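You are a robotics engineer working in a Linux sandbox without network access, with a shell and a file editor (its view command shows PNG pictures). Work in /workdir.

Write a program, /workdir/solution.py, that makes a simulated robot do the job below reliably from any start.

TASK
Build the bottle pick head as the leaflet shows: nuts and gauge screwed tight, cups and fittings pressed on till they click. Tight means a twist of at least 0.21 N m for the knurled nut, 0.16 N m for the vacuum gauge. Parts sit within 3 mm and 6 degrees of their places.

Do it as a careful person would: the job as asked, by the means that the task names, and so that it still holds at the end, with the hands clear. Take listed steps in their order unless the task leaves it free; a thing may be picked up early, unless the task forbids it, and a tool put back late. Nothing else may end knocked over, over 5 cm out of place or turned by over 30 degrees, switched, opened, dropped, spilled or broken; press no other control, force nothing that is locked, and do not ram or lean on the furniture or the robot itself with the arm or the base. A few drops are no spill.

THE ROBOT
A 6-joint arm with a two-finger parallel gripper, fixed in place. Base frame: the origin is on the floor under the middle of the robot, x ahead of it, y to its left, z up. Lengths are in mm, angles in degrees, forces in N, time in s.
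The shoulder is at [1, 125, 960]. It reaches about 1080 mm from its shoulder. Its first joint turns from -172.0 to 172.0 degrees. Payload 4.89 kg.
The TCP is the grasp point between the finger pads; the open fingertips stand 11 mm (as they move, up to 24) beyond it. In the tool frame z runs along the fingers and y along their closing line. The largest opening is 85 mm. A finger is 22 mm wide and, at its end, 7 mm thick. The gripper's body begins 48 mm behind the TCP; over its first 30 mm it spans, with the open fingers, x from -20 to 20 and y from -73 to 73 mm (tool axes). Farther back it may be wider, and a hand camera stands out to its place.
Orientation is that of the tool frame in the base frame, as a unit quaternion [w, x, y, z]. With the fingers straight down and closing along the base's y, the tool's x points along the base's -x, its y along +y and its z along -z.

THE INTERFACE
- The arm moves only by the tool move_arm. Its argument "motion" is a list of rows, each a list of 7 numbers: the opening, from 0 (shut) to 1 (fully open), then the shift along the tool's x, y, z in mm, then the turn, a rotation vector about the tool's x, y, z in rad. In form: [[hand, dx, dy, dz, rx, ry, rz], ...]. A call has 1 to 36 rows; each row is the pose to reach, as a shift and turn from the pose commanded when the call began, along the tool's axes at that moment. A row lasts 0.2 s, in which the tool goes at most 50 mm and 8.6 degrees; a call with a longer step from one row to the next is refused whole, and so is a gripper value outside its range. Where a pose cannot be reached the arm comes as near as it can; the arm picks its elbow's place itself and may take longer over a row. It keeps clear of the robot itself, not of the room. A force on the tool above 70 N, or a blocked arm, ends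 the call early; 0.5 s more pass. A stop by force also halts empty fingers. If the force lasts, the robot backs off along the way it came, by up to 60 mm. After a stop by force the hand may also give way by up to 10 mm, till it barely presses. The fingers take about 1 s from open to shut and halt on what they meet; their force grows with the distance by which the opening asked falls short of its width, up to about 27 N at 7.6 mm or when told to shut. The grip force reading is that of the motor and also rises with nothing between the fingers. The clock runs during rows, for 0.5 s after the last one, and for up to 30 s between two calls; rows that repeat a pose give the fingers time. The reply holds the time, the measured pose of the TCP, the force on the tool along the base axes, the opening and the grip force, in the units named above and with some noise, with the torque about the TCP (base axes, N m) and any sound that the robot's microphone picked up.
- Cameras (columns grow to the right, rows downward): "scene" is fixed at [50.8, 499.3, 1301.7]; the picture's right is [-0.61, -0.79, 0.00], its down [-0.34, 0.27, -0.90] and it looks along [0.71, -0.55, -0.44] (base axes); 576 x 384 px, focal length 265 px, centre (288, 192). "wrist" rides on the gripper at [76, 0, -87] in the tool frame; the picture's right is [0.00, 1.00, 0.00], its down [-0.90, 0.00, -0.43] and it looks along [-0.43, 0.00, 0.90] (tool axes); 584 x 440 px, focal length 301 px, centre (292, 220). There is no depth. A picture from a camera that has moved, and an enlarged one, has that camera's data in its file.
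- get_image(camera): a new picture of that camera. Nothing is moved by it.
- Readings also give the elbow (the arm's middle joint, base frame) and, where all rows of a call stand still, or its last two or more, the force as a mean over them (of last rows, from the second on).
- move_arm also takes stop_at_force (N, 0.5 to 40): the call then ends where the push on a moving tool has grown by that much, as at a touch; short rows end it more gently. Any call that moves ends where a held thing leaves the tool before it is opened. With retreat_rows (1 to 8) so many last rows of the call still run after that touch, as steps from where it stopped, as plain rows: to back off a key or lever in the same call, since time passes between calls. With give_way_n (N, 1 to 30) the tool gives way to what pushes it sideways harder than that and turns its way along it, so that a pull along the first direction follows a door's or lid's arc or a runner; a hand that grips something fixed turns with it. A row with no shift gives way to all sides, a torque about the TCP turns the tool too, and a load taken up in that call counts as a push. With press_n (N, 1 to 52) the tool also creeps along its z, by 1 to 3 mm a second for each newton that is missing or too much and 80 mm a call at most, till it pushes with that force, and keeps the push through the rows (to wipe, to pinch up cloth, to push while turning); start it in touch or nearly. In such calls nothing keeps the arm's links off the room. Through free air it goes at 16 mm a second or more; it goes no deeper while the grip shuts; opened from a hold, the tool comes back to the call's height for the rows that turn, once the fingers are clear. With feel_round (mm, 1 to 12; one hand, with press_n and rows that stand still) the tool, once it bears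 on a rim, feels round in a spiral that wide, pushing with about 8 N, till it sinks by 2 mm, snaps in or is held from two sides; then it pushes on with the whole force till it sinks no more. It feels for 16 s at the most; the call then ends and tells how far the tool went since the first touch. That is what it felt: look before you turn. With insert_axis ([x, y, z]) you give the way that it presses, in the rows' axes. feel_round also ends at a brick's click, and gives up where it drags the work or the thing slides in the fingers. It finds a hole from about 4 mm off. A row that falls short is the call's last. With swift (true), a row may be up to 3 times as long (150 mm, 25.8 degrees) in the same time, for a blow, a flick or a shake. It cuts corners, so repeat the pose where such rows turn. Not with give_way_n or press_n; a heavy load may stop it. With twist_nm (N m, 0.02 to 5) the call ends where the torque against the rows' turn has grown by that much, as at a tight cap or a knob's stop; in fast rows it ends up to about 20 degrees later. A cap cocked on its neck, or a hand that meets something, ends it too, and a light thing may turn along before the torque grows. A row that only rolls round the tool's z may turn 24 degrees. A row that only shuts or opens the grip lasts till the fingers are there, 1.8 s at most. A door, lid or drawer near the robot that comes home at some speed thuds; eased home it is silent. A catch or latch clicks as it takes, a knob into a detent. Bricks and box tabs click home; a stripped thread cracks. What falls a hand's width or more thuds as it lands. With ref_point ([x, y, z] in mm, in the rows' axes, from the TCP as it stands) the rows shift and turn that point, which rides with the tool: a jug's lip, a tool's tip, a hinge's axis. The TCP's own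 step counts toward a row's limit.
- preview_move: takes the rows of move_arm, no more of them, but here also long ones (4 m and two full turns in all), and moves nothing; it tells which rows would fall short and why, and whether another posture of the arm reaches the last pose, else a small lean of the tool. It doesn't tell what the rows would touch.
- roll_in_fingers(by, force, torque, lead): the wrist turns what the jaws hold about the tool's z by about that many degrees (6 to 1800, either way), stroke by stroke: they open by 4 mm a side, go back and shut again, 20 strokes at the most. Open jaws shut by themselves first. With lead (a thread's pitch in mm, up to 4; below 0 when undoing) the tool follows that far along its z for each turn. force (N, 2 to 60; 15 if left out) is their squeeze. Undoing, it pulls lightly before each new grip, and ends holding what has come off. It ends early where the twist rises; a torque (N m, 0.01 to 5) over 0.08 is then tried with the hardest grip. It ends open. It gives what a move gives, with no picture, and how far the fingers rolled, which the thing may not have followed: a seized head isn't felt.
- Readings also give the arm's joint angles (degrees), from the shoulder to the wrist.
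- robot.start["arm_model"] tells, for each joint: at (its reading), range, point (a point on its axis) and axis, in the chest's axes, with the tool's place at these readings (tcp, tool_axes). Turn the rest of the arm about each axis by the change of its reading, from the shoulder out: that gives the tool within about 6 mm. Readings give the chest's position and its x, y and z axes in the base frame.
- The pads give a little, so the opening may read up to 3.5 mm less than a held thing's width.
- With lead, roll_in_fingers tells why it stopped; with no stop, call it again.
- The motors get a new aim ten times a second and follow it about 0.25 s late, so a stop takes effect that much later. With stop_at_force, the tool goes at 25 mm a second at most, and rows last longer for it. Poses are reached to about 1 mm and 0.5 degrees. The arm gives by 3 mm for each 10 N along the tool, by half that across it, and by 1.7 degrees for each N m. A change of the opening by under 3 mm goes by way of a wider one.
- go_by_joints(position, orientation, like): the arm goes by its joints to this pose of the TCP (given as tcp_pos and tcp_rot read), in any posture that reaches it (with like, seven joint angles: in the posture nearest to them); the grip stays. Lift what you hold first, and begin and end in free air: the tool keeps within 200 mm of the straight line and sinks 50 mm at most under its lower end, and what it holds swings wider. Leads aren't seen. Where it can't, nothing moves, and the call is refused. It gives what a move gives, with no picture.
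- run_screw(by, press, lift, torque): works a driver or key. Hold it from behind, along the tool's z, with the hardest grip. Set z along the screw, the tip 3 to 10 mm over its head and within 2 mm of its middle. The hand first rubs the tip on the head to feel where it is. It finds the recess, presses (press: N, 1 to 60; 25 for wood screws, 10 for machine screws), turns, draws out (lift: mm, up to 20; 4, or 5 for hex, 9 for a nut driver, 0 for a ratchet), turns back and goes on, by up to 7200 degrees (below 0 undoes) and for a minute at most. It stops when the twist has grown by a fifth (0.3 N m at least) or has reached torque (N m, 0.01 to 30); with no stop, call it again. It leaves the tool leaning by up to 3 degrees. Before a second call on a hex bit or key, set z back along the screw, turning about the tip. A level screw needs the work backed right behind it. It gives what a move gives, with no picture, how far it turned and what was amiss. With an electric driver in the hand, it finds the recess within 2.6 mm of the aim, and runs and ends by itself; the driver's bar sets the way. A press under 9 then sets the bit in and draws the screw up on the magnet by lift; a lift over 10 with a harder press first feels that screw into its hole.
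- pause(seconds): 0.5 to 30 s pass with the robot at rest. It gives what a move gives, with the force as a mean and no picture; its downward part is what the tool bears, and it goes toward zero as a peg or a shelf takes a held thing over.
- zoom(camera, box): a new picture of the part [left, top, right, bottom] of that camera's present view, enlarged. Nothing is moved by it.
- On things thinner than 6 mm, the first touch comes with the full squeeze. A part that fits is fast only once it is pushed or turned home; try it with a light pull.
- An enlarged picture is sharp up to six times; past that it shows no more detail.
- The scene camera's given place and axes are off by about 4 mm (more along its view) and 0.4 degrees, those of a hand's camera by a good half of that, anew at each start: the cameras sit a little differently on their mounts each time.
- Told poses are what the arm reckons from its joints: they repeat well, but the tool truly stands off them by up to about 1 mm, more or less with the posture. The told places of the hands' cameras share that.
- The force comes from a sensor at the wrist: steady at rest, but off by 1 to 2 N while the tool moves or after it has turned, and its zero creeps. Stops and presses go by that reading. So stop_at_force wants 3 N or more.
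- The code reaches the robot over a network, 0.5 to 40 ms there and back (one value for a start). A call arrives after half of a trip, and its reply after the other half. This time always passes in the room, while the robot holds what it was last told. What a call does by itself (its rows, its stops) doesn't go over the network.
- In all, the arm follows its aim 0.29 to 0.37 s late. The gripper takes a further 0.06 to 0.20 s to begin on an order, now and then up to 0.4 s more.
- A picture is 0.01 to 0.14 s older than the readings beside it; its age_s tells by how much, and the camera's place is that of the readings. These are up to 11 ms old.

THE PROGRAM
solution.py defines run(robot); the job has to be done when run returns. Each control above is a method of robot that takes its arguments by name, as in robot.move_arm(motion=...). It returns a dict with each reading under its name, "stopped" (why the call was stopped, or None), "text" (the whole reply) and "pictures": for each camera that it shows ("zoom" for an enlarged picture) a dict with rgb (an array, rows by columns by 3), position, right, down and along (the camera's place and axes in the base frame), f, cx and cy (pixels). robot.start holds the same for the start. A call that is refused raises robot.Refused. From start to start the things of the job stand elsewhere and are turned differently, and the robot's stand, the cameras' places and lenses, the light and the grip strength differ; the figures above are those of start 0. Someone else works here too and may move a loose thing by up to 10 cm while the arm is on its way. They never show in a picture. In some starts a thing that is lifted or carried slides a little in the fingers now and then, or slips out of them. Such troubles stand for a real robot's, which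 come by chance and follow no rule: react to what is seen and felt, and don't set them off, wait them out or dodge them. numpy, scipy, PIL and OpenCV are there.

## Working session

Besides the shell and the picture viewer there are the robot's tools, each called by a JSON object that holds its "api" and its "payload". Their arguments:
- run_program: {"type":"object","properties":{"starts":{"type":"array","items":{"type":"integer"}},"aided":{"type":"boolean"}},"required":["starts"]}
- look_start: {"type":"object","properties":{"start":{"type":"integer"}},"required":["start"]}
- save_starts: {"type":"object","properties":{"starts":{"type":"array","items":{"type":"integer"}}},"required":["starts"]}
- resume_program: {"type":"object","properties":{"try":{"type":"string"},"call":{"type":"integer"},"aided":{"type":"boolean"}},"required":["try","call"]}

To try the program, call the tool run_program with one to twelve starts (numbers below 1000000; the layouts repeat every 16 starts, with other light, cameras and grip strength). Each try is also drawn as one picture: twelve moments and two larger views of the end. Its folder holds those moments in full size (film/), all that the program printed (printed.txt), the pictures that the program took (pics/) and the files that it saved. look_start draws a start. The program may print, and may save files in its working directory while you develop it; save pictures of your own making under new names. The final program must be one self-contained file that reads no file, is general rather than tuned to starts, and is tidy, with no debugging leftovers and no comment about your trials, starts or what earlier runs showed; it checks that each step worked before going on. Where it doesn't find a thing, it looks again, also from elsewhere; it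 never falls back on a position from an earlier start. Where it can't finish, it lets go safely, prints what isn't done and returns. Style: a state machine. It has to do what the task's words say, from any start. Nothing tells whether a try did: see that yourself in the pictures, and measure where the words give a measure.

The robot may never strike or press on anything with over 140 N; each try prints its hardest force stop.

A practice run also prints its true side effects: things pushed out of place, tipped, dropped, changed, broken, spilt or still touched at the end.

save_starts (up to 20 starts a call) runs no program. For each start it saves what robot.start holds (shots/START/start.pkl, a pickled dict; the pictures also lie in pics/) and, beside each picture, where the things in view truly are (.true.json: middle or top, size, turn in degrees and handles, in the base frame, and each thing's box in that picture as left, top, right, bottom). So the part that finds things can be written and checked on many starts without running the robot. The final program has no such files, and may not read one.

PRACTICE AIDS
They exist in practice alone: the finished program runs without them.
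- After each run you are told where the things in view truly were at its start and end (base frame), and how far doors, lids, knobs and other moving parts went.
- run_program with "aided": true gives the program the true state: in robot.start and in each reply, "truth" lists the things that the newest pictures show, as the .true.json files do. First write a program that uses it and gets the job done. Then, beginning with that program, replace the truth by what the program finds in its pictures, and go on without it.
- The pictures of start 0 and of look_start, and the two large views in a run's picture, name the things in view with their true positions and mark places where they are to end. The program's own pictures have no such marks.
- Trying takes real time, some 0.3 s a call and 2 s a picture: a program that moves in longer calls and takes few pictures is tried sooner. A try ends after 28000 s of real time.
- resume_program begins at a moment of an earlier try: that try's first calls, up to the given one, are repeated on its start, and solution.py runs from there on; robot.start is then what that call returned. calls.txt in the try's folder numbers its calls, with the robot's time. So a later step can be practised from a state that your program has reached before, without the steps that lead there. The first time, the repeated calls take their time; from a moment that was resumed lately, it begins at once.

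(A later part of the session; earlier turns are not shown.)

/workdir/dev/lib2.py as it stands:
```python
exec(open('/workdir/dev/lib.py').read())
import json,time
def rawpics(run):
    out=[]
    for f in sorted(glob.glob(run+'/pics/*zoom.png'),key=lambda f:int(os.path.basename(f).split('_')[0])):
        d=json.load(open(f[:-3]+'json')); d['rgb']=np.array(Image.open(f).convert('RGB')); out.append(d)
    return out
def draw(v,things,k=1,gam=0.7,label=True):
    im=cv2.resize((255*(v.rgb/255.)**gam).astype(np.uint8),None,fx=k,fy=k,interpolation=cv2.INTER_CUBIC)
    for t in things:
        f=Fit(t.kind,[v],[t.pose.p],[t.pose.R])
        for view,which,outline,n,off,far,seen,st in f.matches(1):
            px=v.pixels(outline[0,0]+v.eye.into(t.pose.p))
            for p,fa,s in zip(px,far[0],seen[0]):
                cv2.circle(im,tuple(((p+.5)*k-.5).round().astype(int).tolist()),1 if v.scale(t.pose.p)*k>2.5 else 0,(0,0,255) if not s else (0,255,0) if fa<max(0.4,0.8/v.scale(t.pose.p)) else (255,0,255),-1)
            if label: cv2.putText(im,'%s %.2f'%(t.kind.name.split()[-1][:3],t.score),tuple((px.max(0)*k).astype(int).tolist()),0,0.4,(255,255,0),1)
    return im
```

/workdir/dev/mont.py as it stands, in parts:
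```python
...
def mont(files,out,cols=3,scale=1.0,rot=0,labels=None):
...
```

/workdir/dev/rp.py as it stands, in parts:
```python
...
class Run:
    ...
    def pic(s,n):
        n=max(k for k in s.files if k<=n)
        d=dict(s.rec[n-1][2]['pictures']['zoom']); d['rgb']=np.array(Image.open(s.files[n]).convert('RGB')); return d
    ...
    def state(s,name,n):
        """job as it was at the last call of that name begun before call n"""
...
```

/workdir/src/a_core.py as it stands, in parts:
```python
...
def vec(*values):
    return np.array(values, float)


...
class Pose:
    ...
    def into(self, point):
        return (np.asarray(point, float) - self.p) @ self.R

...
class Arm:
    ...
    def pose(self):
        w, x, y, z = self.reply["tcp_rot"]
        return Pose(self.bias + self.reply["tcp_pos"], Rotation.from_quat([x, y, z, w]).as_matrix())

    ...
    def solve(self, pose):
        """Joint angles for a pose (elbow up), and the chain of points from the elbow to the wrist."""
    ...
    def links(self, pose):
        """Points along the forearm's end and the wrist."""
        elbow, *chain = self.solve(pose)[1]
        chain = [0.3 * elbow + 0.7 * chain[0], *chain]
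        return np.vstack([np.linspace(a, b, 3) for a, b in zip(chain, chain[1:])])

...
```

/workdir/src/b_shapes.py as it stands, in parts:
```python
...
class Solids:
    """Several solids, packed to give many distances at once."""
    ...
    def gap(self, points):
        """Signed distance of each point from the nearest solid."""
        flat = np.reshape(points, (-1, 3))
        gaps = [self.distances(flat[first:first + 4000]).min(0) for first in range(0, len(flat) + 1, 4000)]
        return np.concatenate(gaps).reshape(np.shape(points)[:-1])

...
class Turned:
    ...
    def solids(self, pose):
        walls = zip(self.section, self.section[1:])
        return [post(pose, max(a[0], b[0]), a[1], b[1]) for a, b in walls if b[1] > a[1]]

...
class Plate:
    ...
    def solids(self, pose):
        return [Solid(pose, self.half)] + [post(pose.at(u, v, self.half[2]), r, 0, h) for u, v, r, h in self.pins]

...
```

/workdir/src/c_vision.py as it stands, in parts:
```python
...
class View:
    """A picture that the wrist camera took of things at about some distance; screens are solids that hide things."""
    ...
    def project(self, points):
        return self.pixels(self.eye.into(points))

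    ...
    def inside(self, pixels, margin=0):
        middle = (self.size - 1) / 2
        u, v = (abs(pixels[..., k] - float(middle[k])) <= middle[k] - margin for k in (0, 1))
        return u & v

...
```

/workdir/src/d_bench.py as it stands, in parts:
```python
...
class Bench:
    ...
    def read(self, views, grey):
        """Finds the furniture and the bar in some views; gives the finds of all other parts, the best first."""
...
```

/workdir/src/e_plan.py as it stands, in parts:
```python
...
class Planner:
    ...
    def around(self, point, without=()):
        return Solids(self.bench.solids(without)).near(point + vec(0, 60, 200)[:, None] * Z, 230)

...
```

{"api": "run_program", "payload": {"starts": [64,65,66,84,70,71,72,79]}}

```text
start 64: the program ran to its end; ended at 688 s after 339 calls; force stops 0; side effects: none; picture: runs/024_start64/film.png
truly, at the start (base frame, mm): coil spring middle [603.0, 575.0, 752.0], turned -80.0 degrees; cup stem middle [803.0, 556.0, 790.0], turned -5.0 degrees; coil spring middle [788.0, 339.0, 752.0], turned 152.0 degrees; cup stem middle [798.0, 504.0, 790.0], turned -5.0 degrees; coil spring middle [884.0, 531.0, 752.0], turned 141.0 degrees; cup stem middle [793.0, 453.0, 790.0], turned -5.0 degrees; coil spring middle [675.0, 57.0, 752.0], turned 145.0 degrees; cup stem middle [788.0, 401.0, 790.0], turned -5.0 degrees; spacer sleeve middle [886.0, 465.0, 754.0], turned -27.0 degrees; spacer sleeve middle [715.0, 462.0, 772.0], turned 118.0 degrees; keeper bar middle [583.0, 189.0, 756.0], turned -95.0 degrees; suction cup middle [681.0, -302.0, 755.0], turned 72.0 degrees; suction cup middle [746.0, -283.0, 754.0], turned -23.0 degrees; suction cup middle [600.0, -193.0, 755.0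], turned -8.0 degrees; suction cup middle [840.0, -249.0, 755.0], turned 38.0 degrees; knurled nut middle [557.0, 208.0, 750.0], turned 120.0 degrees
truly, at the end (base frame, mm): coil spring middle [580.0, -41.0, 752.0], turned -3.0 degrees; cup stem middle [803.0, 556.0, 790.0], turned -5.0 degrees; coil spring middle [770.0, 177.0, 800.0], turned 62.0 degrees; cup stem middle [798.0, 504.0, 790.0], turned -5.0 degrees; coil spring middle [774.0, 128.0, 798.0], turned -54.0 degrees; cup stem middle [793.0, 453.0, 790.0], turned -5.0 degrees; coil spring middle [769.0, 228.0, 800.0], turned 143.0 degrees; cup stem middle [788.0, 401.0, 790.0], turned -5.0 degrees; spacer sleeve middle [771.0, 10.0, 806.0], turned -71.0 degrees; spacer sleeve middle [771.0, 290.0, 806.0], turned 116.0 degrees; keeper bar middle [583.0, 189.0, 756.0], turned -95.0 degrees; suction cup middle [681.0, -302.0, 755.0], turned 72.0 degrees; suction cup middle [746.0, -283.0, 754.0], turned -23.0 degrees; suction cup middle [600.0, -193.0, 755.0], turned -8.0 degrees; suction cup middle [840.0, -249.0, 755.0], turned 38.0 degrees; knurled nut middle [557.0, 208.0, 750.0], turned 120.0 degrees
put: the arm did not get where it should (out of reach)
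put: the arm did not get where it should (stopped in row 3: the force on the tool changed by as much as was asked; the commanded pose now lies on the row's line, as far along as the tool got)
put: the arm did not get where it should (stopped in row 4: the force on the tool changed by as much as was asked; the commanded pose now lies on the row's line, as far along as the tool got)
put: the arm did not get where it should (stopped in row 4: the force on the tool changed by as much as was asked; the commanded pose now lies on the row's line, as far along as the tool got)
put: the arm did not get where it should (stopped in row 5: the force on the tool changed by as much as was asked; the commanded pose now lies on the row's line, as far along as the tool got)
put: the arm did not get where it should (stopped in row 5: the force on the tool changed by as much as was asked; the commanded pose now lies on the row's line, as far along as the tool got)
put: the arm did not get where it should (stopped in row 4: the force on the tool changed by as much as was asked; the commanded pose now lies on the row's line, as far along as the tool got)
put: the arm did not get where it should (stopped in row 4: the force on the tool changed by as much as was asked; the commanded pose now lies on the row's line, as far along as the tool got)
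put: the arm did not get where it should (stopped in row 4: the force on the tool changed by as much as was asked; the commanded pose now lies on the row's line, as far along as the tool got)
Not done: coil spring, coil spring, cup stem, cup stem, cup stem, cup stem, keeper bar, knurled nut, knurled nut, suction cup, suction cup, suction cup, suction cup, red air fitting, blue air fitting, vacuum gauge
cpu 60 wall 616

start 65: the program ran to its end; ended at 1820 s after 671 calls; force stops 0; side effects: none; picture: runs/024_start65/film.png
truly, at the start (base frame, mm): coil spring middle [563.0, 670.0, 752.0], turned -4.0 degrees; cup stem middle [471.0, 685.0, 790.0], turned 40.0 degrees; coil spring middle [479.0, 542.0, 770.0], turned 111.0 degrees; cup stem middle [505.0, 646.0, 790.0], turned 40.0 degrees; coil spring middle [267.0, 630.0, 752.0], turned -14.0 degrees; cup stem middle [538.0, 606.0, 790.0], turned 40.0 degrees; coil spring middle [427.0, 583.0, 770.0], turned 154.0 degrees; cup stem middle [571.0, 566.0, 790.0], turned 40.0 degrees; spacer sleeve middle [542.0, 507.0, 772.0], turned 98.0 degrees; spacer sleeve middle [556.0, 364.0, 774.0], turned -65.0 degrees; keeper bar middle [629.0, 273.0, 756.0], turned -46.0 degrees; suction cup middle [602.0, 163.0, 755.0], turned 60.0 degrees; suction cup middle [689.0, 143.0, 755.0], turned -63.0 degrees; suction cup middle [917.0, 251.0, 773.0], turned -114.0 degrees; suction cup middle [1050.0, 298.0, 755.0], turned -119.0 degrees; knurled nut middle [419.0, 352.0, 747.0], turned 171.0 degrees
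truly, at the end (base frame, mm): coil spring middle [668.0, 422.0, 800.0], turned -17.0 degrees; cup stem middle [742.0, 348.0, 816.0], turned 40.0 degrees; coil spring middle [631.0, 458.0, 800.0], turned 89.0 degrees; cup stem middle [704.0, 385.0, 816.0], turned 40.0 degrees; coil spring middle [741.0, 347.0, 800.0], turned -59.0 degrees; cup stem middle [667.0, 421.0, 816.0], turned 40.0 degrees; coil spring middle [704.0, 384.0, 800.0], turned 125.0 degrees; cup stem middle [630.0, 458.0, 816.0], turned 40.0 degrees; spacer sleeve middle [587.0, 502.0, 806.0], turned -171.0 degrees; spacer sleeve middle [785.0, 304.0, 806.0], turned -67.0 degrees; keeper bar middle [686.0, 403.0, 824.0], turned -45.0 degrees; suction cup middle [667.0, 421.0, 868.0], turned 75.0 degrees; suction cup middle [704.0, 385.0, 868.0], turned -123.0 degrees; suction cup middle [630.0, 458.0, 868.0], turned -114.0 degrees; suction cup middle [742.0, 348.0, 868.0], turned -101.0 degrees; knurled nut middle [587.0, 502.0, 835.0], turned 149.0 degrees
pick: the coil spring seems to have moved
look: the coil spring is no longer where it was
The pick head is built.
cpu 106 wall 1362

start 66: the program ran to its end; ended at 2022 s after 719 calls; force stops 0; side effects: none; picture: runs/024_start66/film.png
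truly, at the start (base frame, mm): coil spring middle [122.0, 649.0, 748.0], turned 67.0 degrees; cup stem middle [137.0, 936.0, 790.0], turned 45.0 degrees; cup stem middle [174.0, 900.0, 790.0], turned 45.0 degrees; coil spring middle [398.0, 730.0, 752.0], turned 19.0 degrees; cup stem middle [211.0, 863.0, 790.0], turned 45.0 degrees; coil spring middle [236.0, 950.0, 752.0], turned -116.0 degrees; cup stem middle [247.0, 826.0, 790.0], turned 45.0 degrees; spacer sleeve middle [1.0, 945.0, 754.0], turned 10.0 degrees; spacer sleeve middle [38.0, 986.0, 754.0], turned 3.0 degrees; keeper bar middle [262.0, 542.0, 756.0], turned -44.0 degrees; suction cup middle [303.0, 403.0, 755.0], turned -110.0 degrees; suction cup middle [702.0, 361.0, 755.0], turned -47.0 degrees; suction cup middle [455.0, 293.0, 755.0], turned -37.0 degrees; suction cup middle [397.0, 382.0, 755.0], turned -122.0 degrees; knurled nut middle [-38.0, 860.0, 747.0], turned -147.0 degrees; blue air fitting middle [383.0, 509.0, 758.0], turned 83.0 degrees
truly, at the end (base frame, mm): coil spring middle [349.0, 669.0, 800.0], turned -15.0 degrees; cup stem middle [423.0, 595.0, 816.0], turned 14.0 degrees; coil spring middle [423.0, 595.0, 800.0], turned 154.0 degrees; cup stem middle [386.0, 632.0, 816.0], turned 15.0 degrees; coil spring middle [312.0, 707.0, 800.0], turned 20.0 degrees; cup stem middle [349.0, 669.0, 816.0], turned 30.0 degrees; coil spring middle [386.0, 632.0, 800.0], turned -149.0 degrees; cup stem middle [312.0, 706.0, 816.0], turned 50.0 degrees; spacer sleeve middle [467.0, 551.0, 806.0], turned -35.0 degrees; spacer sleeve middle [269.0, 749.0, 806.0], turned -7.0 degrees; keeper bar middle [368.0, 650.0, 824.0], turned -45.0 degrees; suction cup middle [349.0,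 669.0, 868.0], turned -64.0 degrees; suction cup middle [423.0, 595.0, 868.0], turned 33.0 degrees; suction cup middle [386.0, 632.0, 868.0], turned 9.0 degrees; suction cup middle [312.0, 706.0, 868.0], turned -107.0 degrees; knurled nut middle [467.0, 551.0, 835.0], turned 178.0 degrees
check: the knurled nut did not stay on its seat
The pick head is built.
cpu 143 wall 1630

start 84: the program ran to its end; ended at 1836 s after 859 calls; force stops 0; side effects: none; picture: runs/024_start84/film.png
truly, at the start (base frame, mm): coil spring middle [707.0, 504.0, 752.0], turned 61.0 degrees; cup stem middle [715.0, 438.0, 790.0], turned 10.0 degrees; coil spring middle [806.0, 413.0, 752.0], turned 162.0 degrees; cup stem middle [724.0, 387.0, 790.0], turned 10.0 degrees; cup stem middle [733.0, 335.0, 790.0], turned 10.0 degrees; coil spring middle [588.0, 134.0, 748.0], turned -87.0 degrees; cup stem middle [742.0, 284.0, 790.0], turned 10.0 degrees; spacer sleeve middle [830.0, 313.0, 754.0], turned -136.0 degrees; spacer sleeve middle [554.0, 504.0, 754.0], turned -145.0 degrees; keeper bar middle [555.0, 50.0, 756.0], turned -90.0 degrees; suction cup middle [575.0, -136.0, 756.0], turned 37.0 degrees; suction cup middle [610.0, 38.0, 755.0], turned 121.0 degrees; suction cup middle [696.0, -331.0, 773.0], turned 156.0 degrees; suction cup middle [818.0, -184.0, 755.0], turned -151.0 degrees; knurled nut middle [533.0, 442.0, 747.0], turned -142.0 degrees; blue air fitting middle [563.0, -283.0, 758.0], turned -43.0 degrees
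truly, at the end (base frame, mm): coil spring middle [720.0, -29.0, 800.0], turned 16.0 degrees; cup stem middle [721.0, 24.0, 816.0], turned -6.0 degrees; coil spring middle [720.0, 23.0, 800.0], turned 133.0 degrees; cup stem middle [720.0, 77.0, 816.0], turned -10.0 degrees; coil spring middle [721.0, 76.0, 800.0], turned 82.0 degrees; cup stem middle [741.0, 229.0, 780.0], turned 35.0 degrees; coil spring middle [720.0, 128.0, 800.0], turned -165.0 degrees; cup stem middle [720.0, 128.0, 816.0], turned 10.0 degrees; spacer sleeve middle [719.0, 190.0, 806.0], turned -154.0 degrees; spacer sleeve middle [721.0, -90.0, 806.0], turned -160.0 degrees; keeper bar middle [555.0, 50.0, 756.0], turned -90.0 degrees; suction cup middle [575.0, -136.0, 756.0], turned 37.0 degrees; suction cup middle [610.0, 38.0, 755.0], turned 121.0 degrees; suction cup middle [696.0, -331.0, 773.0], turned 156.0 degrees; suction cup middle [818.0, -184.0, 755.0], turned -151.0 degrees; blue air fitting middle [563.0, -283.0, 758.0], turned -43.0 degrees
put: the arm did not get where it should (out of reach)
put: the cup stem slipped out of the fingers
Not done: cup stem, keeper bar, knurled nut, knurled nut, suction cup, suction cup, suction cup, suction cup, red air fitting, blue air fitting, vacuum gauge
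cpu 427 wall 1640

start 70: the program ran to its end; ended at 1857 s after 676 calls; force stops 0; side effects: none; picture: runs/024_start70/film.png
truly, at the start (base frame, mm): coil spring middle [658.0, 589.0, 752.0], turned -171.0 degrees; cup stem middle [740.0, 538.0, 790.0], turned 0.0 degrees; coil spring middle [515.0, 481.0, 752.0], turned -49.0 degrees; cup stem middle [740.0, 486.0, 790.0], turned 0.0 degrees; coil spring middle [514.0, 392.0, 752.0], turned 112.0 degrees; cup stem middle [740.0, 434.0, 790.0], turned 0.0 degrees; coil spring middle [781.0, 408.0, 752.0], turned -6.0 degrees; cup stem middle [740.0, 382.0, 790.0], turned 0.0 degrees; spacer sleeve middle [634.0, 501.0, 772.0], turned 13.0 degrees; spacer sleeve middle [569.0, 602.0, 754.0], turned 105.0 degrees; keeper bar middle [555.0, 150.0, 756.0], turned -90.0 degrees; suction cup middle [531.0, -106.0, 755.0], turned 73.0 degrees; suction cup middle [551.0, -173.0, 755.0], turned 155.0 degrees; suction cup middle [731.0, -29.0, 756.0], turned -3.0 degrees; suction cup middle [776.0, 105.0, 755.0], turned 134.0 degrees; knurled nut middle [491.0, 208.0, 747.0], turned 121.0 degrees
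truly, at the end (base frame, mm): coil spring middle [721.0, 71.0, 800.0], turned 119.0 degrees; cup stem middle [720.0, 71.0, 816.0], turned -7.0 degrees; coil spring middle [720.0, 124.0, 800.0], turned -79.0 degrees; cup stem middle [720.0, 124.0, 816.0], turned -15.0 degrees; coil spring middle [720.0, 176.0, 800.0], turned 82.0 degrees; cup stem middle [720.0, 176.0, 816.0], turned -15.0 degrees; coil spring middle [720.0, 228.0, 800.0], turned 10.0 degrees; cup stem middle [720.0, 228.0, 816.0], turned -15.0 degrees; spacer sleeve middle [720.0, 290.0, 806.0], turned -2.0 degrees; spacer sleeve middle [721.0, 10.0, 806.0], turned 74.0 degrees; keeper bar middle [721.0, 150.0, 824.0], turned -90.0 degrees; suction cup middle [720.0, 124.0, 868.0], turned 164.0 degrees; suction cup middle [720.0, 71.0, 868.0], turned -104.0 degrees; suction cup middle [720.0, 228.0, 868.0], turned -101.0 degrees; suction cup middle [720.0, 176.0, 868.0], turned -15.0 degrees; knurled nut middle [720.0, 290.0, 835.0], turned 107.0 degrees
pick: the arm did not get where it should (out of reach)
recover: the arm did not get where it should (out of reach)
pick: the vacuum gauge seems to have moved
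look: the vacuum gauge is no longer where it was
pick: the arm did not get where it should (stopped in row 10: the arm was blocked (forearm on something outside); the commanded pose is now the measured one)
pick: the vacuum gauge seems to have moved
pick: the arm did not get where it should (stopped in row 11: the arm was blocked (forearm on something outside); the commanded pose is now the measured one)
The pick head is built.
cpu 107 wall 1440

start 71: the program ran to its end; ended at 1648 s after 681 calls; force stops 0; side effects: head cup3 on the floor; picture: runs/024_start71/film.png
truly, at the start (base frame, mm): coil spring middle [274.0, 528.0, 752.0], turned 61.0 degrees; cup stem middle [279.0, 834.0, 790.0], turned 40.0 degrees; coil spring middle [313.0, 891.0, 752.0], turned 46.0 degrees; cup stem middle [313.0, 794.0, 790.0], turned 40.0 degrees; cup stem middle [346.0, 754.0, 790.0], turned 40.0 degrees; coil spring middle [218.0, 555.0, 752.0], turned -42.0 degrees; cup stem middle [379.0, 715.0, 790.0], turned 40.0 degrees; spacer sleeve middle [456.0, 709.0, 754.0], turned -74.0 degrees; spacer sleeve middle [412.0, 680.0, 754.0], turned -33.0 degrees; keeper bar middle [428.0, 428.0, 756.0], turned -45.0 degrees; suction cup middle [797.0, 438.0, 755.0], turned 164.0 degrees; suction cup middle [661.0, 275.0, 773.0], turned 130.0 degrees; suction cup middle [585.0, 323.0, 755.0], turned -153.0 degrees; suction cup middle [646.0, 168.0, 755.0], turned 53.0 degrees; knurled nut middle [317.0, 668.0, 765.0], turned -98.0 degrees; blue air fitting middle [715.0, 462.0, 758.0], turned -148.0 degrees
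truly, at the end (base frame, mm): coil spring middle [526.0, 563.0, 800.0], turned 46.0 degrees; cup stem middle [600.0, 489.0, 816.0], turned 34.0 degrees; coil spring middle [600.0, 489.0, 800.0], turned 19.0 degrees; cup stem middle [563.0, 526.0, 816.0], turned 25.0 degrees; coil spring middle [489.0, 600.0, 800.0], turned 110.0 degrees; cup stem middle [526.0, 563.0, 816.0], turned 35.0 degrees; coil spring middle [563.0, 527.0, 800.0], turned -73.0 degrees; cup stem middle [489.0, 600.0, 816.0], turned 40.0 degrees; spacer sleeve middle [446.0, 644.0, 806.0], turned -73.0 degrees; spacer sleeve middle [643.0, 445.0, 806.0], turned -122.0 degrees; keeper bar middle [545.0, 544.0, 824.0], turned -45.0 degrees; suction cup middle [526.0, 563.0, 868.0], turned -106.0 degrees; suction cup middle [563.0, 526.0, 868.0], turned 114.0 degrees; suction cup middle [489.0, 600.0, 868.0], turned -153.0 degrees; knurled nut middle [445.0, 643.0, 835.0], turned -121.0 degrees; blue air fitting middle [715.0, 462.0, 758.0], turned -148.0 degrees
pick: the coil spring seems to have moved
look: the coil spring is no longer where it was
put: the suction cup slipped out of the fingers
Not done: suction cup, red air fitting, blue air fitting, vacuum gauge
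cpu 217 wall 1407

start 72: the program ran to its end; ended at 1812 s after 665 calls; force stops 0; side effects: none; picture: runs/024_start72/film.png
truly, at the start (base frame, mm): coil spring middle [765.0, 534.0, 752.0], turned -169.0 degrees; cup stem middle [799.0, 445.0, 790.0], turned 0.0 degrees; coil spring middle [724.0, 530.0, 752.0], turned 22.0 degrees; cup stem middle [800.0, 393.0, 790.0], turned 0.0 degrees; coil spring middle [587.0, 153.0, 748.0], turned -92.0 degrees; cup stem middle [800.0, 341.0, 790.0], turned 0.0 degrees; coil spring middle [627.0, 430.0, 752.0], turned 32.0 degrees; cup stem middle [800.0, 289.0, 790.0], turned 0.0 degrees; spacer sleeve middle [662.0, 104.0, 749.0], turned -85.0 degrees; spacer sleeve middle [584.0, 478.0, 754.0], turned 166.0 degrees; keeper bar middle [611.0, 20.0, 756.0], turned -92.0 degrees; suction cup middle [539.0, -7.0, 755.0], turned 89.0 degrees; suction cup middle [844.0, -368.0, 755.0], turned 2.0 degrees; suction cup middle [752.0, -410.0, 755.0], turned -65.0 degrees; suction cup middle [673.0, -96.0, 755.0], turned 83.0 degrees; knurled nut middle [877.0, 358.0, 747.0], turned -105.0 degrees
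truly, at the end (base frame, mm): coil spring middle [770.0, -29.0, 800.0], turned 145.0 degrees; cup stem middle [770.0, -28.0, 816.0], turned -13.0 degrees; coil spring middle [770.0, 24.0, 800.0], turned -23.0 degrees; cup stem middle [770.0, 24.0, 816.0], turned -15.0 degrees; coil spring middle [771.0, 129.0, 800.0], turned -116.0 degrees; cup stem middle [770.0, 77.0, 816.0], turned -15.0 degrees; coil spring middle [769.0, 76.0, 800.0], turned 2.0 degrees; cup stem middle [770.0, 128.0, 816.0], turned 0.0 degrees; spacer sleeve middle [770.0, 190.0, 806.0], turned -67.0 degrees; spacer sleeve middle [771.0, -89.0, 806.0], turned 136.0 degrees; keeper bar middle [770.0, 50.0, 824.0], turned -90.0 degrees; suction cup middle [770.0, 77.0, 868.0], turned 134.0 degrees; suction cup middle [771.0, 24.0, 868.0], turned -43.0 degrees; suction cup middle [770.0, -28.0, 868.0], turned 147.0 degrees; suction cup middle [770.0, 128.0, 868.0], turned -56.0 degrees; knurled nut middle [770.0, -90.0, 835.0], turned -145.0 degrees
pick: the suction cup seems to have moved
look: the suction cup is no longer where it was
The pick head is built.
cpu 126 wall 1368

start 79: the program ran to its end; ended at 1994 s after 755 calls; force stops 0; side effects: none; picture: runs/024_start79/film.png
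truly, at the start (base frame, mm): coil spring middle [656.0, 631.0, 752.0], turned 97.0 degrees; cup stem middle [658.0, 553.0, 790.0], turned 7.0 degrees; coil spring middle [467.0, 237.0, 748.0], turned -89.0 degrees; cup stem middle [665.0, 501.0, 790.0], turned 7.0 degrees; coil spring middle [746.0, 532.0, 752.0], turned 140.0 degrees; cup stem middle [672.0, 450.0, 790.0], turned 7.0 degrees; coil spring middle [781.0, 404.0, 752.0], turned -105.0 degrees; cup stem middle [678.0, 398.0, 790.0], turned 7.0 degrees; keeper bar middle [505.0, 150.0, 756.0], turned -90.0 degrees; suction cup middle [463.0, 26.0, 755.0], turned 159.0 degrees; suction cup middle [634.0, -71.0, 773.0], turned -81.0 degrees; suction cup middle [748.0, -60.0, 755.0], turned -55.0 degrees; suction cup middle [784.0, -185.0, 755.0], turned -68.0 degrees; knurled nut middle [524.0, 319.0, 752.0], turned -43.0 degrees; blue air fitting middle [513.0, -109.0, 758.0], turned -104.0 degrees; knurled nut middle [532.0, 79.0, 750.0], turned 177.0 degrees
truly, at the end (base frame, mm): coil spring middle [671.0, 72.0, 800.0], turned -16.0 degrees; cup stem middle [670.0, 72.0, 816.0], turned -13.0 degrees; coil spring middle [670.0, 228.0, 800.0], turned 59.0 degrees; cup stem middle [670.0, 124.0, 816.0], turned -8.0 degrees; coil spring middle [670.0, 124.0, 800.0], turned 103.0 degrees; cup stem middle [670.0, 176.0, 816.0], turned -7.0 degrees; coil spring middle [670.0, 177.0, 800.0], turned -119.0 degrees; cup stem middle [670.0, 228.0, 816.0], turned -7.0 degrees; spacer sleeve middle [670.0, 10.0, 806.0], turned 11.0 degrees; spacer sleeve middle [670.0, 291.0, 806.0], turned -177.0 degrees; keeper bar middle [670.0, 150.0, 824.0], turned -90.0 degrees; suction cup middle [670.0, 176.0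, 868.0], turned -157.0 degrees; suction cup middle [670.0, 228.0, 868.0], turned -81.0 degrees; suction cup middle [670.0, 124.0, 868.0], turned -10.0 degrees; suction cup middle [670.0, 72.0, 868.0], turned 146.0 degrees; knurled nut middle [670.0, 10.0, 835.0], turned -108.0 degrees
put: the coil spring slipped out of the fingers
put: the coil spring slipped out of the fingers
The pick head is built.
cpu 155 wall 1524
```

```bash
cd /workdir; cat > tb <<'EOF'
#!/bin/bash
# tb start [before] [max troubles]: context of troubles
./lg $1 0 99999 ${4:-175} | grep -B${2:-3} -m${3:-4} TROUBLE
EOF
chmod +x tb; ./tb 64 5 3; echo ====; ./tb 70 3 7
```

```text
#141 PLAN spring [163.9 380.6 -39.] tilt 0 s0.71 cost 5.6 lean 15 hold [0.1 0. 21.8] slant 15 open 29 -> SEAT 
#149 hold slid=False [1.2 -0.1 21.7] slant 14.9 | still s0.40 | other s0.62 [2.8 0.1 -4.3] 12 
#152 > move stop_=3.5 | row 9: touch | F [-0.4, 0.2, 0.5] w 15.6 
#153 > move press=5 feel_=2 | row 5: it sank and bears again, or is held from two sides; the commanded pose is now the m | F [0.3, 0.1, 0.6] w 15.6 [-2.0, -0.8, 0.1] 
#154 lower True off [-0.4 -1.4 1.4] lean 15 
#156 TROUBLE put the arm did not get where it should (out of reach)
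#161 examine spring [-116.6 424.8 -40.5] tilt 1 s0.65 -> [-0.4 -0. 1.8] tilt 0 s0.68 
#161 PLAN spring [-117. 424.8 -38.7] tilt 0 s0.68 cost 0.9 lean 0 hold [0. 0. 20.3] slant 0 open 29 -> SEAT 
#168 hold slid=False [-0.1 0. 19.9] slant 0.4 | still s0.49 | other s0.54 [-2.4 -0.1 7.8] 11 
#169 > move stop_=5 | row 3: touch | F [0.2, 0.2, 1.0] w 15.3 
#170 TROUBLE put the arm did not get where it should (stopped in row 3: the force on the tool changed by as much as was asked; the commanded pose now lies on the row's line, a
--
#177 lower True off [0.3 -0.5 2.1] lean 0 
#183 examine spring [-140. -190. -40.5] tilt 0 s0.00 -> [0.2 -0.7 1.9] tilt 0 s0.68 
#183 PLAN spring [-139.8 -190.7 -38.6] tilt 0 s0.68 cost 0.9 lean 0 hold [0. 0. 20.3] slant 0 open 29 -> SEAT 
#190 hold slid=False [-0.1 0. 20.1] slant 0.6 | still s0.48 | other s0.54 [6.4 0.1 -7.6] 13 
#191 > move stop_=5 | row 4: touch | F [0.3, -0.3, 0.2] w 15.6 
#192 TROUBLE put the arm did not get where it should (stopped in row 4: the force on the tool changed by as much as was asked; the commanded pose now lies on the row's line, a
====
#360 tight True 
#364 examine cup [61. -178.6 -36.7] tilt 78 s0.71 -> [0.2 -0.2 -0.3] tilt 78 s0.63 
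#364 PLAN cup [61.2 -178.7 -37.1] tilt 78 s0.63 cost 9.5 lean 12 hold [-0.6 0. 17.9] slant 90 open 46 -> cup [170. -110. -37.8] tilt 58 s0.00 (5s)
#369 TROUBLE pick the arm did not get where it should (out of reach)
#371 hold slid=False [-0.8 -0. 17.5] slant 90.8 | still s0.39 | other s0.48 [-0.1 0. -0.5] 1 
#372 TROUBLE recover the arm did not get where it should (out of reach)
--
#496 examine fitting [-0. 85. 7.] tilt 0 s0.00 -> [-0. -0. 0.1] tilt 0 s0.66 
#500 examine gauge [178.4 -213. -32.7] tilt 0 s0.71 -> [-0.1 0. -0.2] tilt 0 s0.71 
#500 PLAN gauge [178.3 -212.9 -32.9] tilt 0 s0.71 cost 0.4 lean 0 hold [0. 0. 26.8] slant 0 open 53 -> SEAT 
#502 TROUBLE pick the vacuum gauge seems to have moved
#509 examine gauge [178.3 -212.9 -32.9] tilt 0 s0.71 -> None 
#509 TROUBLE look the vacuum gauge is no longer where it was
--
#547 examine gauge [197.8 -305.2 -32.9] tilt 91 s0.50 -> [-0.5 0.7 1.1] tilt 91 s0.50 
#547 PLAN gauge [197.4 -304.6 -31.8] tilt 91 s0.50 cost 8.2 lean 46 hold [5. 0. 26.6] slant 45 open 53 -> SEAT 
#550 > move stop_=6 | row 10: the arm was blocked (forearm on something outside); the commanded pose is now the | F [0.4, -0.5, -0.4] w 53.7 
#550 TROUBLE pick the arm did not get where it should (stopped in row 10: the arm was blocked (forearm on something outside); the commanded pose is now the measured one)
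#555 examine gauge [197.4 -304.6 -31.8] tilt 91 s0.50 -> [0.2 0. -0.5] tilt 91 s0.51 
#555 PLAN gauge [197.5 -304.6 -32.3] tilt 91 s0.51 cost 9.3 lean 46 hold [-2. 0. 25.1] slant 45 open 53 -> SEAT 
#557 TROUBLE pick the vacuum gauge seems to have moved
#562 examine gauge [197.5 -304.6 -32.3] tilt 91 s0.51 -> [-0.2 0.3 0.5] tilt 90 s0.57 
#562 PLAN gauge [197.3 -304.3 -31.8] tilt 90 s0.57 cost 11.8 lean 45 hold [8. 0. 23.6] slant 45 open 53 -> SEAT 
#565 > move stop_=6 | row 11: the arm was blocked (forearm on something outside); the commanded pose is now the | F [0.1, 0.7, -1.2] w 53.7 
#565 TROUBLE pick the arm did not get where it should (stopped in row 11: the arm was blocked (forearm on something outside); the commanded pose is now the measured one)
```

```bash
cd /workdir && cat >> dev/rp.py <<'EOF'
    def calls(s,a,b,text=False):
        for n in range(a,b+1):
            f,kw,r=s.rec[n-1]
            if isinstance(r,str): print(n,f,'REFUSED',r); continue
            if 'tcp_pos' not in r: continue
            m=np.array(kw.get('motion',[[0]*7])); w,x,y,z=r['tcp_rot']
            print(n,f[:4],len(m),m[-1].round(2).tolist(),{k:v for k,v in kw.items() if k not in('motion','insert_axis')} or '','t',r['t'],r['tcp_pos'],'F',r['wrist_force'],'w',r['grip_width'],'q',np.delete(r['joint angles'],2).round().astype(int).tolist(),(r['stopped'] or '')[:70])
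            if text: print('     ',[l for l in r['text'].split('\n') if ':' not in l[:18]])
EOF
python -c "
exec(open('dev/rp.py').read())
R=Run(64); R.calls(150,156,1); print(R.rec[155][2]['text'])
R=Run(70); R.calls(367,376,1); R.calls(550,550);R.calls(565,565); print(R.rec[549][2]['text'])
"; ./lg 70 372 400 150; ./lg 70 566 600 150
```

```text
150 move 7 [0.0, -4.41, 0.05, 16.29, -0.0, -0.0, -0.0] {'stop_at_force': 5} t 306.9 [775.8, 124.1, 828.9] F [0.1, 0.0, 0.2] w 15.6 q [-1, 48, 65, 98, 90, -1] 
      ["joints allow a turn about the tool's z of: [170.0, -170.0]"]
151 move 3 [0.0, -0.69, 0.02, 0.84, 0.0, 0.0, 0.0]  t 308.2 [777.1, 124.2, 828.1] F [0.4, 0.0, 0.0] w 15.6 q [-1, 49, 64, 98, 90, -1] 
      ["joints allow a turn about the tool's z of: [170.0, -170.0]"]
152 move 15 [0.0, -3.37, -0.02, 12.74, 0.0, 0.0, 0.0] {'stop_at_force': 3.5} t 310.6 [777.1, 123.8, 822.2] F [-0.4, 0.2, 0.5] w 15.6 q [-1, 49, 65, 99, 90, -1] stopped in row 9: the force on the tool changed by as much as was aske
      ["joints allow a turn about the tool's z of: [170.0, -170.0]"]
153 move 5 [0.0, 0.0, 0.0, 0.0, 0.0, 0.0, 0.0] {'press_n': 5, 'feel_round': 2} t 315.7 [775.2, 123.0, 822.5] F [0.3, 0.1, 0.6] w 15.6 q [-1, 48, 66, 100, 90, -1] stopped in row 5: it sank and bears again, or is held from two sides; 
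      ["joints allow a turn about the tool's z of: [170.0, -170.0]", 'the tool went since the first touch: [-2.0, -0.8, 0.1]']
154 move 5 [0.0, 0.0, 0.0, 0.0, 0.0, 0.0, 0.0] {'press_n': 5, 'feel_round': 2} t 333.0 [775.8, 122.7, 822.3] F [4.4, 9.4, 5.2] w 15.3 q [-1, 49, 66, 100, 90, -2] 
      ["joints allow a turn about the tool's z of: [170.0, -170.0]", 'the tool went since the first touch: [0.6, -0.4, -0.1]']
155 move 2 [0.34, 0.0, 0.0, 0.0, 0.0, 0.0, 0.0]  t 334.9 [775.7, 122.8, 822.4] F [-0.4, 0.1, -0.4] w 29.1 q [-1, 49, 66, 100, 90, -2] 
      ["joints allow a turn about the tool's z of: [170.0, -170.0]"]
156 move 5 [0.34, -0.0, 0.0, -25.84, 0.0, 0.0, 0.0]  t 336.6 [780.3, 119.7, 844.1] F [-0.5, 0.0, -0.6] w 29.1 q [-1, 48, 62, 96, 91, -2] 
      ["joints allow a turn about the tool's z of: [170.0, -170.0]"]
t: 336.6
tcp_pos: [780.3, 119.7, 844.1]
tcp_rot: [-0.13, -0.015, 0.991, -0.007]
wrist_force: [-0.5, 0.0, -0.6]
wrist_torque: [0.0, -0.05, -0.02]
grip_width: 29.1
grasp_force: 0.0
joint angles: [-0.7, 48.4, 0.0, 62.3, 95.8, 91.2, -2.3]
elbow: [377.9, 2.8, 1242.1]
joints allow a turn about the tool's z of: [170.0, -170.0]
chest position: [0.0, 0.3, 960.0]
chest axes: [[1.0, 0.0, 0.0], [0.0, 1.0, 0.0], [0.0, 0.0, 1.0]]
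367 move 11 [0.54, 0.06, -0.24, 32.47, -0.0, -0.0, -0.0] {'stop_at_force': 6} t 1072.0 [731.7, -32.2, 772.7] F [0.1, 0.6, -0.6] w 46.0 q [-19, 41, 92, 129, 78, 71] 
      ["joints allow a turn about the tool's z of: [100.0, -240.0]"]
368 move 2 [0.0, 0.0, 0.0, 0.0, 0.0, 0.0, 0.0]  t 1073.7 [731.8, -32.0, 772.8] F [0.1, -0.2, -0.4] w 31.9 q [-18, 41, 92, 129, 78, 72] 
      ["joints allow a turn about the tool's z of: [100.0, -240.0]"]
369 move 6 [0.0, 4.2, -0.3, -19.73, -0.0, -0.0, -0.0] {'stop_at_force': 15} t 1075.5 [729.9, -34.8, 789.5] F [0.4, -9.9, -9.1] w 31.9 q [-18, 39, 92, 128, 79, 72] 
      ["joints allow a turn about the tool's z of: [100.0, -240.0]"]
370 move 8 [0.0, 2.94, -0.03, -14.71, 0.0, 0.0, 0.0] {'stop_at_force': 12} t 1077.8 [730.6, -34.9, 806.5] F [-0.4, -8.2, -4.5] w 31.9 q [-18, 37, 92, 126, 79, 71] 
      ["joints allow a turn about the tool's z of: [100.0, -240.0]"]
372 move 36 [0.0, 79.16, 109.48, 31.84, -1.18, 0.0, 2.91]  t 1086.0 [840.4, 51.4, 794.3] F [-2.6, -3.4, -0.1] w 31.9 q [3, 56, 65, 119, 122, -86] 
      ["joints allow a turn about the tool's z of: [260.0, -90.0]"]
373 move 8 [0.0, 7.97, -0.07, -12.71, 0.0, 0.0, 0.0] {'stop_at_force': 12} t 1088.2 [840.7, 51.5, 809.0] F [0.2, -0.2, -0.2] w 31.9 q [3, 54, 64, 117, 122, -86] 
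      ["joints allow a turn about the tool's z of: [260.0, -90.0]"]
375 move 9 [0.0, -8.23, 0.57, 17.89, -0.0, 0.05, 0.0]  t 1091.0 [840.3, 49.3, 789.8] F [0.5, 0.0, 0.2] w 31.9 q [4, 56, 64, 118, 125, -85] 
      ["joints allow a turn about the tool's z of: [260.0, -90.0]"]
550 move 12 [0.62, -0.26, -0.09, 33.71, -0.0, -0.0, 0.0] {'stop_at_force': 6} t 1433.1 [864.0, -125.0, 805.4] F [0.4, -0.5, -0.4] w 53.7 q [-7, 57, 72, 149, 133, -116] stopped in row 10: the arm was blocked (forearm on something outside);
565 move 13 [0.62, 0.18, -0.24, 36.76, 0.0, -0.0, 0.0] {'stop_at_force': 6} t 1472.7 [864.0, -125.4, 801.3] F [0.1, 0.7, -1.2] w 53.7 q [-7, 57, 72, 148, 132, -116] stopped in row 11: the arm was blocked (forearm on something outside);
t: 1433.1
tcp_pos: [864.0, -125.0, 805.4]
tcp_rot: [0.24, 0.712, -0.582, 0.31]
wrist_force: [0.4, -0.5, -0.4]
wrist_torque: [0.0, 0.04, -0.04]
grip_width: 53.7
grasp_force: 0.1
joint angles: [-6.7, 57.3, 0.0, 72.3, 148.9, 132.8, -115.8]
elbow: [415.8, -35.0, 1190.3]
joints allow a turn about the tool's z of: [290.0, -60.0]
the forearm leant on something, up to 81 N
chest position: [-0.1, 0.1, 959.9]
chest axes: [[1.0, 0.0, 0.0], [0.0, 1.0, 0.0], [0.0, 0.0, 1.0]]
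hardest press of base, trunk or arm so far: 80 N
stops so far: 1
stopped in row 10: the arm was blocked (forearm on something outside); the commanded pose is now the measured one
#372 TROUBLE recover the arm did not get where it should (out of reach)
#374 hold slid=False [-1. -0. 17.5] slant 92.9 | still s0.51 | other s0.55 [0.7 -0. -1.6] 2 
#376 hold slid=False [-1.1 -0. 17.5] slant 93.6 | still s0.47 | other s0.54 [0.8 -0. -1.4] 1 
#378 > move stop_=3.5 | row 10: touch | F [0.3, -0.8, 0.8] w 31.9 
#378 lower True off [0. 0.3 -1.2] lean 36 
#384 examine cup [170. -110. -37.8] tilt 58 s0.00 -> [0. 0.7 -0.] tilt 58 s0.63 
#384 PLAN cup [170. -109.3 -37.9] tilt 58 s0.63 cost 4.0 lean 28 hold [3.3 0. 22.1] slant 30 open 46 -> SEAT 
#391 hold slid=False [3.8 -0.1 22.1] slant 29.5 | still s0.25 | other s0.27 [-0.1 -0. 0.3] 0 
#393 > move press=12 feel_=2 | row 5: it sank and bears again, or is held from two sides; the commanded pose is now the m | snap F [0.0, 0.1, 1.9] w 3
#393 lower True off [-0. 0.6 0.6] lean 29 
#399 examine cup [50. 78. 75.8] tilt 0 s0.00 -> [0.5 0.6 -0.] tilt 0 s0.67 
#572 examine gauge [197.3 -304.3 -31.8] tilt 90 s0.57 -> [0. -0.3 -0.2] tilt 91 s0.52 
#572 PLAN gauge [197.4 -304.6 -32.] tilt 91 s0.52 cost 2.6 lean 16 hold [-10.9 0. 15.5] slant 75 open 53 -> gauge [160. -160. -37.9] tilt 54 s0.00 (7s
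#579 hold slid=False [-10.5 -0.1 15.3] slant 74.3 | still s0.53 | other s0.61 [0.7 0. -0.8] 0 
#581 > move stop_=3.5 | row 7: touch | F [-0.1, 0.3, 0.9] w 39.6 
#581 lower True off [0.1 -0. 0.4] lean 20 
#589 examine gauge [160. -160. -37.9] tilt 54 s0.00 -> [0.7 -0.5 -0.1] tilt 54 s0.52 
#589 PLAN gauge [160.7 -160.5 -38.] tilt 54 s0.52 cost 2.9 lean 24 hold [5.6 0. 25.3] slant 30 open 53 -> SEAT 
#596 hold slid=False [5.5 -0. 25.] slant 28.6 | still s0.18 | other s0.19 [0.7 0. -1.] 0 
#599 > move stop_=3.5 | row 9: touch | F [-0.6, 0.1, -0.4] w 39.2 
#599 lower True off [-0.4 0.3 -0.2] lean 29 
```

```bash
cd /workdir && cat > tmp/t25.py <<'EOF'
exec(open('dev/rp.py').read())
R=Run(70); job,a,k=R.state('Job.pick',550); arm=job.arm; B=job.bench
print(R.start['arm_model'])
for n in (550,565):
    arm.reply=R.rec[n-1][2]; q,ch=arm.solve(arm.pose); print(q); print(ch, '\n', B.frame.into(ch)); 
    S=Solids(B.solids()); L=arm.links(arm.pose); print(S.gap(L), S.gap(arm.links(job.stance.pose)))
print(B.frame.into(B.furniture['leaflet'][1].pose.p))
job,a,k=R.state('Job.pick',550)
print(job.planner.around(job.thing.pose.p,[job.thing]).gap(arm.links(job.stance.pose)))
EOF
python tmp/t25.py
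```

```text
{'at': [48.13, 2.09, 0.0, 97.68, 99.82, 90.07, 48.07], 'range': [[-170.0, 170.0], [-95.0, 112.0], [0.0, 0.0], [2.0, 164.0], [-66.0, 273.0], [-170.0, 170.0], [-175.0, 175.0]], 'point': [[60.0, 0.0, 0.0], [-42.8, 92.1, 0.0], [-42.8, 92.1, 0.0], [65.1, 16.2, 424.7], [323.0, 303.9, 358.2], [228.4, 388.7, 358.2], [295.3, 463.1, 258.3]], 'axis': [[0.0, 0.0, 1.0], [-0.7447, 0.6674, 0.0], [0.0, 0.0, 0.0], [-0.7447, 0.6674, 0.0], [0.7447, -0.6674, 0.0], [-0.6674, -0.7447, -0.0008], [0.0015, -0.0002, -1.0]], 'slides': [False, False, False, False, False, False, False], 'tcp': [295.5, 463.1, 116.2], 'tool_axes': [[-1.0, -0.001, -0.0015], [-0.001, 1.0, -0.0002], [0.0015, -0.0002, -1.0]]}
[  -6.67   57.41   71.96  148.69  132.8  -115.77]
[[ 415.56  -41.47 1188.82]
 [ 717.36  -69.69  940.17]
 [ 732.1    56.45  940.17]
 [ 825.84   45.5   973.24]] 
 [[-255.68 -191.34  396.21]
 [  46.12 -219.63  147.55]
 [  60.89  -93.49  147.55]
 [ 154.62 -104.47  180.63]]
[196.76 154.89 117.74 117.74  83.99  57.08  57.08  85.97 128.02] [180.44 134.52 100.33 100.33  70.68  30.85  30.85  67.7  114.24]
[  -6.9    57.48   71.77  147.93  131.85 -116.32]
[[ 415.67  -42.98 1188.37]
 [ 717.86  -72.52  940.33]
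 [ 733.13   53.56  940.33]
 [ 827.17   42.18  972.36]] 
 [[-255.57 -192.85  395.75]
 [  46.62 -222.46  147.72]
 [  61.91  -96.38  147.72]
 [ 155.95 -107.79  179.74]]
[198.06 155.93 119.46 119.46  86.24  57.43  57.43  86.83 128.94] [180.44 134.52 100.33 100.33  70.68  30.85  30.85  67.7  114.24]
[355. 120. -37.]
[180.44 134.52 100.33 100.33  70.68  75.78  75.78 102.71 141.3 ]
```

```bash
cd /workdir && ./tb 84 4 2 150; echo ===; ./tb 71 2 3 150| tail -3; echo ===; ./tb 66 7 1 150; echo ===; ./tb 79 4 2 150; python -c "
exec(open('dev/rp.py').read())
for s in (84,71,79):
  R=Run(s)
  for n,r in enumerate(R.rec,1):
    if 'left the tool' in (r[2].get('stopped') or ''):
        job,_,_=R.state('Job.put',n); print(s,n,r[2]['stopped'][:18],len(r[1]['motion']),job.bench.frame.into(r[2]['tcp_pos']),r[2].get('heard'))
"
```

```text
#81 lower True off [-1. -0.3 0.8] lean 1 
#87 examine sleeve [50. 140. 14.] tilt 0 s0.00 -> [-0.4 -0.3 0.] tilt 0 s0.76 
#91 examine sleeve [-115.2 453.9 -38.2] tilt 0 s0.75 -> [-0.5 0.1 0.8] tilt 0 s0.80 
#91 PLAN sleeve [-115.6 454. -37.5] tilt 0 s0.80 cost 0.2 lean 0 hold [0. 0. 21.6] slant 0 open 33 -> SEAT 
#97 TROUBLE put the arm did not get where it should (out of reach)
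--
#277 examine stem [50. 78. 23.5] tilt 0 s0.00 -> [0.2 0.1 -0.5] tilt 0 s0.55 
#281 examine stem [63.3 285.5 -2.3] tilt 1 s0.50 -> [-0.6 -0.1 0.1] tilt 0 s0.59 
#281 PLAN stem [62.7 285.4 -2.3] tilt 0 s0.59 cost 0.1 lean 0 hold [0. 0. 43.1] slant 0 open 25 -> SEAT 
#287 > move | row 8: the held thing left the tool; the commanded pose is now the measured one | F [-0.4, -0.6, 0.1] w 0.0 
#288 TROUBLE put the cup stem slipped out of the fingers
===
#493 > move | row 11: the held thing left the tool; the commanded pose is now the measured one | thud, thud, thud, thud F [0.0, 1.6, -0.2] w 0.0 
#494 > move | None | thud, thud, thud, thud F [-0.1, 0.9, -0.5] w 0.0 
#494 TROUBLE put the suction cup slipped out of the fingers
===
#373 hold slid=True [-18.7 0.1 20.1] slant 7.8 | still s0.07 | other s0.16 [-16.6 0. -2.8] 37 
#375 hold slid=True [-1.6 0.1 22.1] slant 44.7 | still s0.05 | other s0.37 [17.1 0. 2.] 37 
#377 hold slid=True [-18.4 0.1 21.5] slant 4.6 | still s0.07 | other s0.16 [-16.8 0. -0.7] 40 
#379 > move stop_=3.5 | row 10: touch | F [-0.2, 0.0, -0.3] w 26.0 
#380 > move press=5 feel_=2 | row 5: it sank and bears again, or is held from two sides; the commanded pose is now the m | F [-1.0, -0.5, -0.2] w 26.0
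#380 lower True off [-10.2 1.3 -6.] lean 5 
#388 examine nut [50. 140. 50.] tilt 0 s0.00 -> None 
#388 TROUBLE check the knurled nut did not stay on its seat
===
#169 examine spring [50. 26. 8.3] tilt 0 s0.00 -> [0.8 0.9 0.6] tilt 0 s0.61 
#173 examine spring [126.3 382.1 -39.4] tilt 2 s0.54 -> [-0. -0.1 -0.5] tilt 0 s0.70 
#173 PLAN spring [126.3 382. -39.9] tilt 0 s0.70 cost 0.9 lean 0 hold [0. 0. 20.3] slant 0 open 29 -> SEAT 
#179 > move | row 12: the held thing left the tool; the commanded pose is now the measured one | F [0.4, -0.7, 1.5] w 0.0 
#180 TROUBLE put the coil spring slipped out of the fingers
--
#242 examine spring [50. -26. 8.3] tilt 0 s0.00 -> [0.3 -0.3 0.1] tilt 0 s0.62 
#246 examine spring [35.7 481.1 -38.9] tilt 4 s0.58 -> [0.3 -0.1 -0.7] tilt 0 s0.71 
#246 PLAN spring [36. 481. -39.6] tilt 0 s0.71 cost 0.9 lean 0 hold [0. 0. 20.3] slant 0 open 29 -> SEAT 
#252 > move | row 27: the held thing left the tool; the commanded pose is now the measured one | F [0.7, 0.1, 1.9] w 0.0 
#253 TROUBLE put the coil spring slipped out of the fingers
84 287 stopped in row 8:  21 [ 58.62 217.07 112.44] None
71 493 stopped in row 11: 33 [-116.48 -267.45   30.34] thud, thud, thud, thud
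79 179 stopped in row 12: 28 [101.65 243.48  38.34] None
79 252 stopped in row 27: 36 [46.81 82.77 87.24] None
```

```bash
cd /workdir && ./lg 71 484 492 170; ./lg 66 364 373; python -c "
exec(open('dev/rp.py').read())
R=Run(84); R.calls(96,98); job,_,_=R.state('survey',320); P=vec(741,229,780)
c=[]
for n in R.files:
    if 288<n<380:
        v=View(R.pic(n),job.eye.mount,None,85); px=v.project(P)
        if v.inside(px,45):
            x,y=px.astype(int); c.append(cv2.resize(np.pad(v.rgb,((99,99),(99,99),(0,0)))[y+24:y+174,x-1:x+199],(400,300),interpolation=cv2.INTER_CUBIC))
R=Run(66); c=c[:5]+[cv2.resize(R.pic(n)['rgb'],(400,300)) for n in (366,373,375,388)]
mont([(255*(i/255.)**.7).astype(np.uint8) for i in c],'tmp/m.png',3)
"
```

```text
#487 examine cup [-150. -310. -35.5] tilt 88 s0.00 -> [-0.3 -0.9 -0.3] tilt 88 s0.69 
#487 PLAN cup [-150.3 -310.9 -35.9] tilt 88 s0.69 cost 6.8 lean 43 hold [4.7 0. 22.6] slant 45 open 46 -> SEAT 
#366 examine nut [-130. 300. -38.2] tilt 90 s0.00 -> [0.2 0.1 -0.9] tilt 90 s0.65 
#366 PLAN nut [-129.8 300.1 -39.1] tilt 90 s0.65 cost 8.2 lean 45 hold [-1.8 0. 22.7] slant 45 open 41 -> SEAT 
#373 hold slid=True [-18.7 0.1 20.1] slant 7.8 | still s0.07 | other s0.16 [-16.6 0. -2.8] 37 
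96 move 5 [0.0, 0.31, 0.1, -19.95, 0.0, -0.0, -0.0] {'stop_at_force': 15} t 179.7 [553.6, 502.5, 795.7] F [-0.1, -0.1, -0.9] w 19.9 q [35, 42, 86, 128, 90, 5] 
97 move 36 [0.0, 151.57, -597.45, -99.33, 0.0, 0.0, 0.52]  t 187.5 [721.0, -89.6, 899.6] F [-2.0, 0.5, -2.5] w 18.8 q [-19, 30, 89, 119, 90, -20] 
98 move 8 [0.0, -0.06, -0.06, -15.0, 0.0, 0.0, 0.0] {'stop_at_force': 12} t 189.8 [721.3, -89.9, 913.5] F [0.3, -0.4, -0.2] w 18.8 q [-19, 29, 88, 117, 90, -20] 
```

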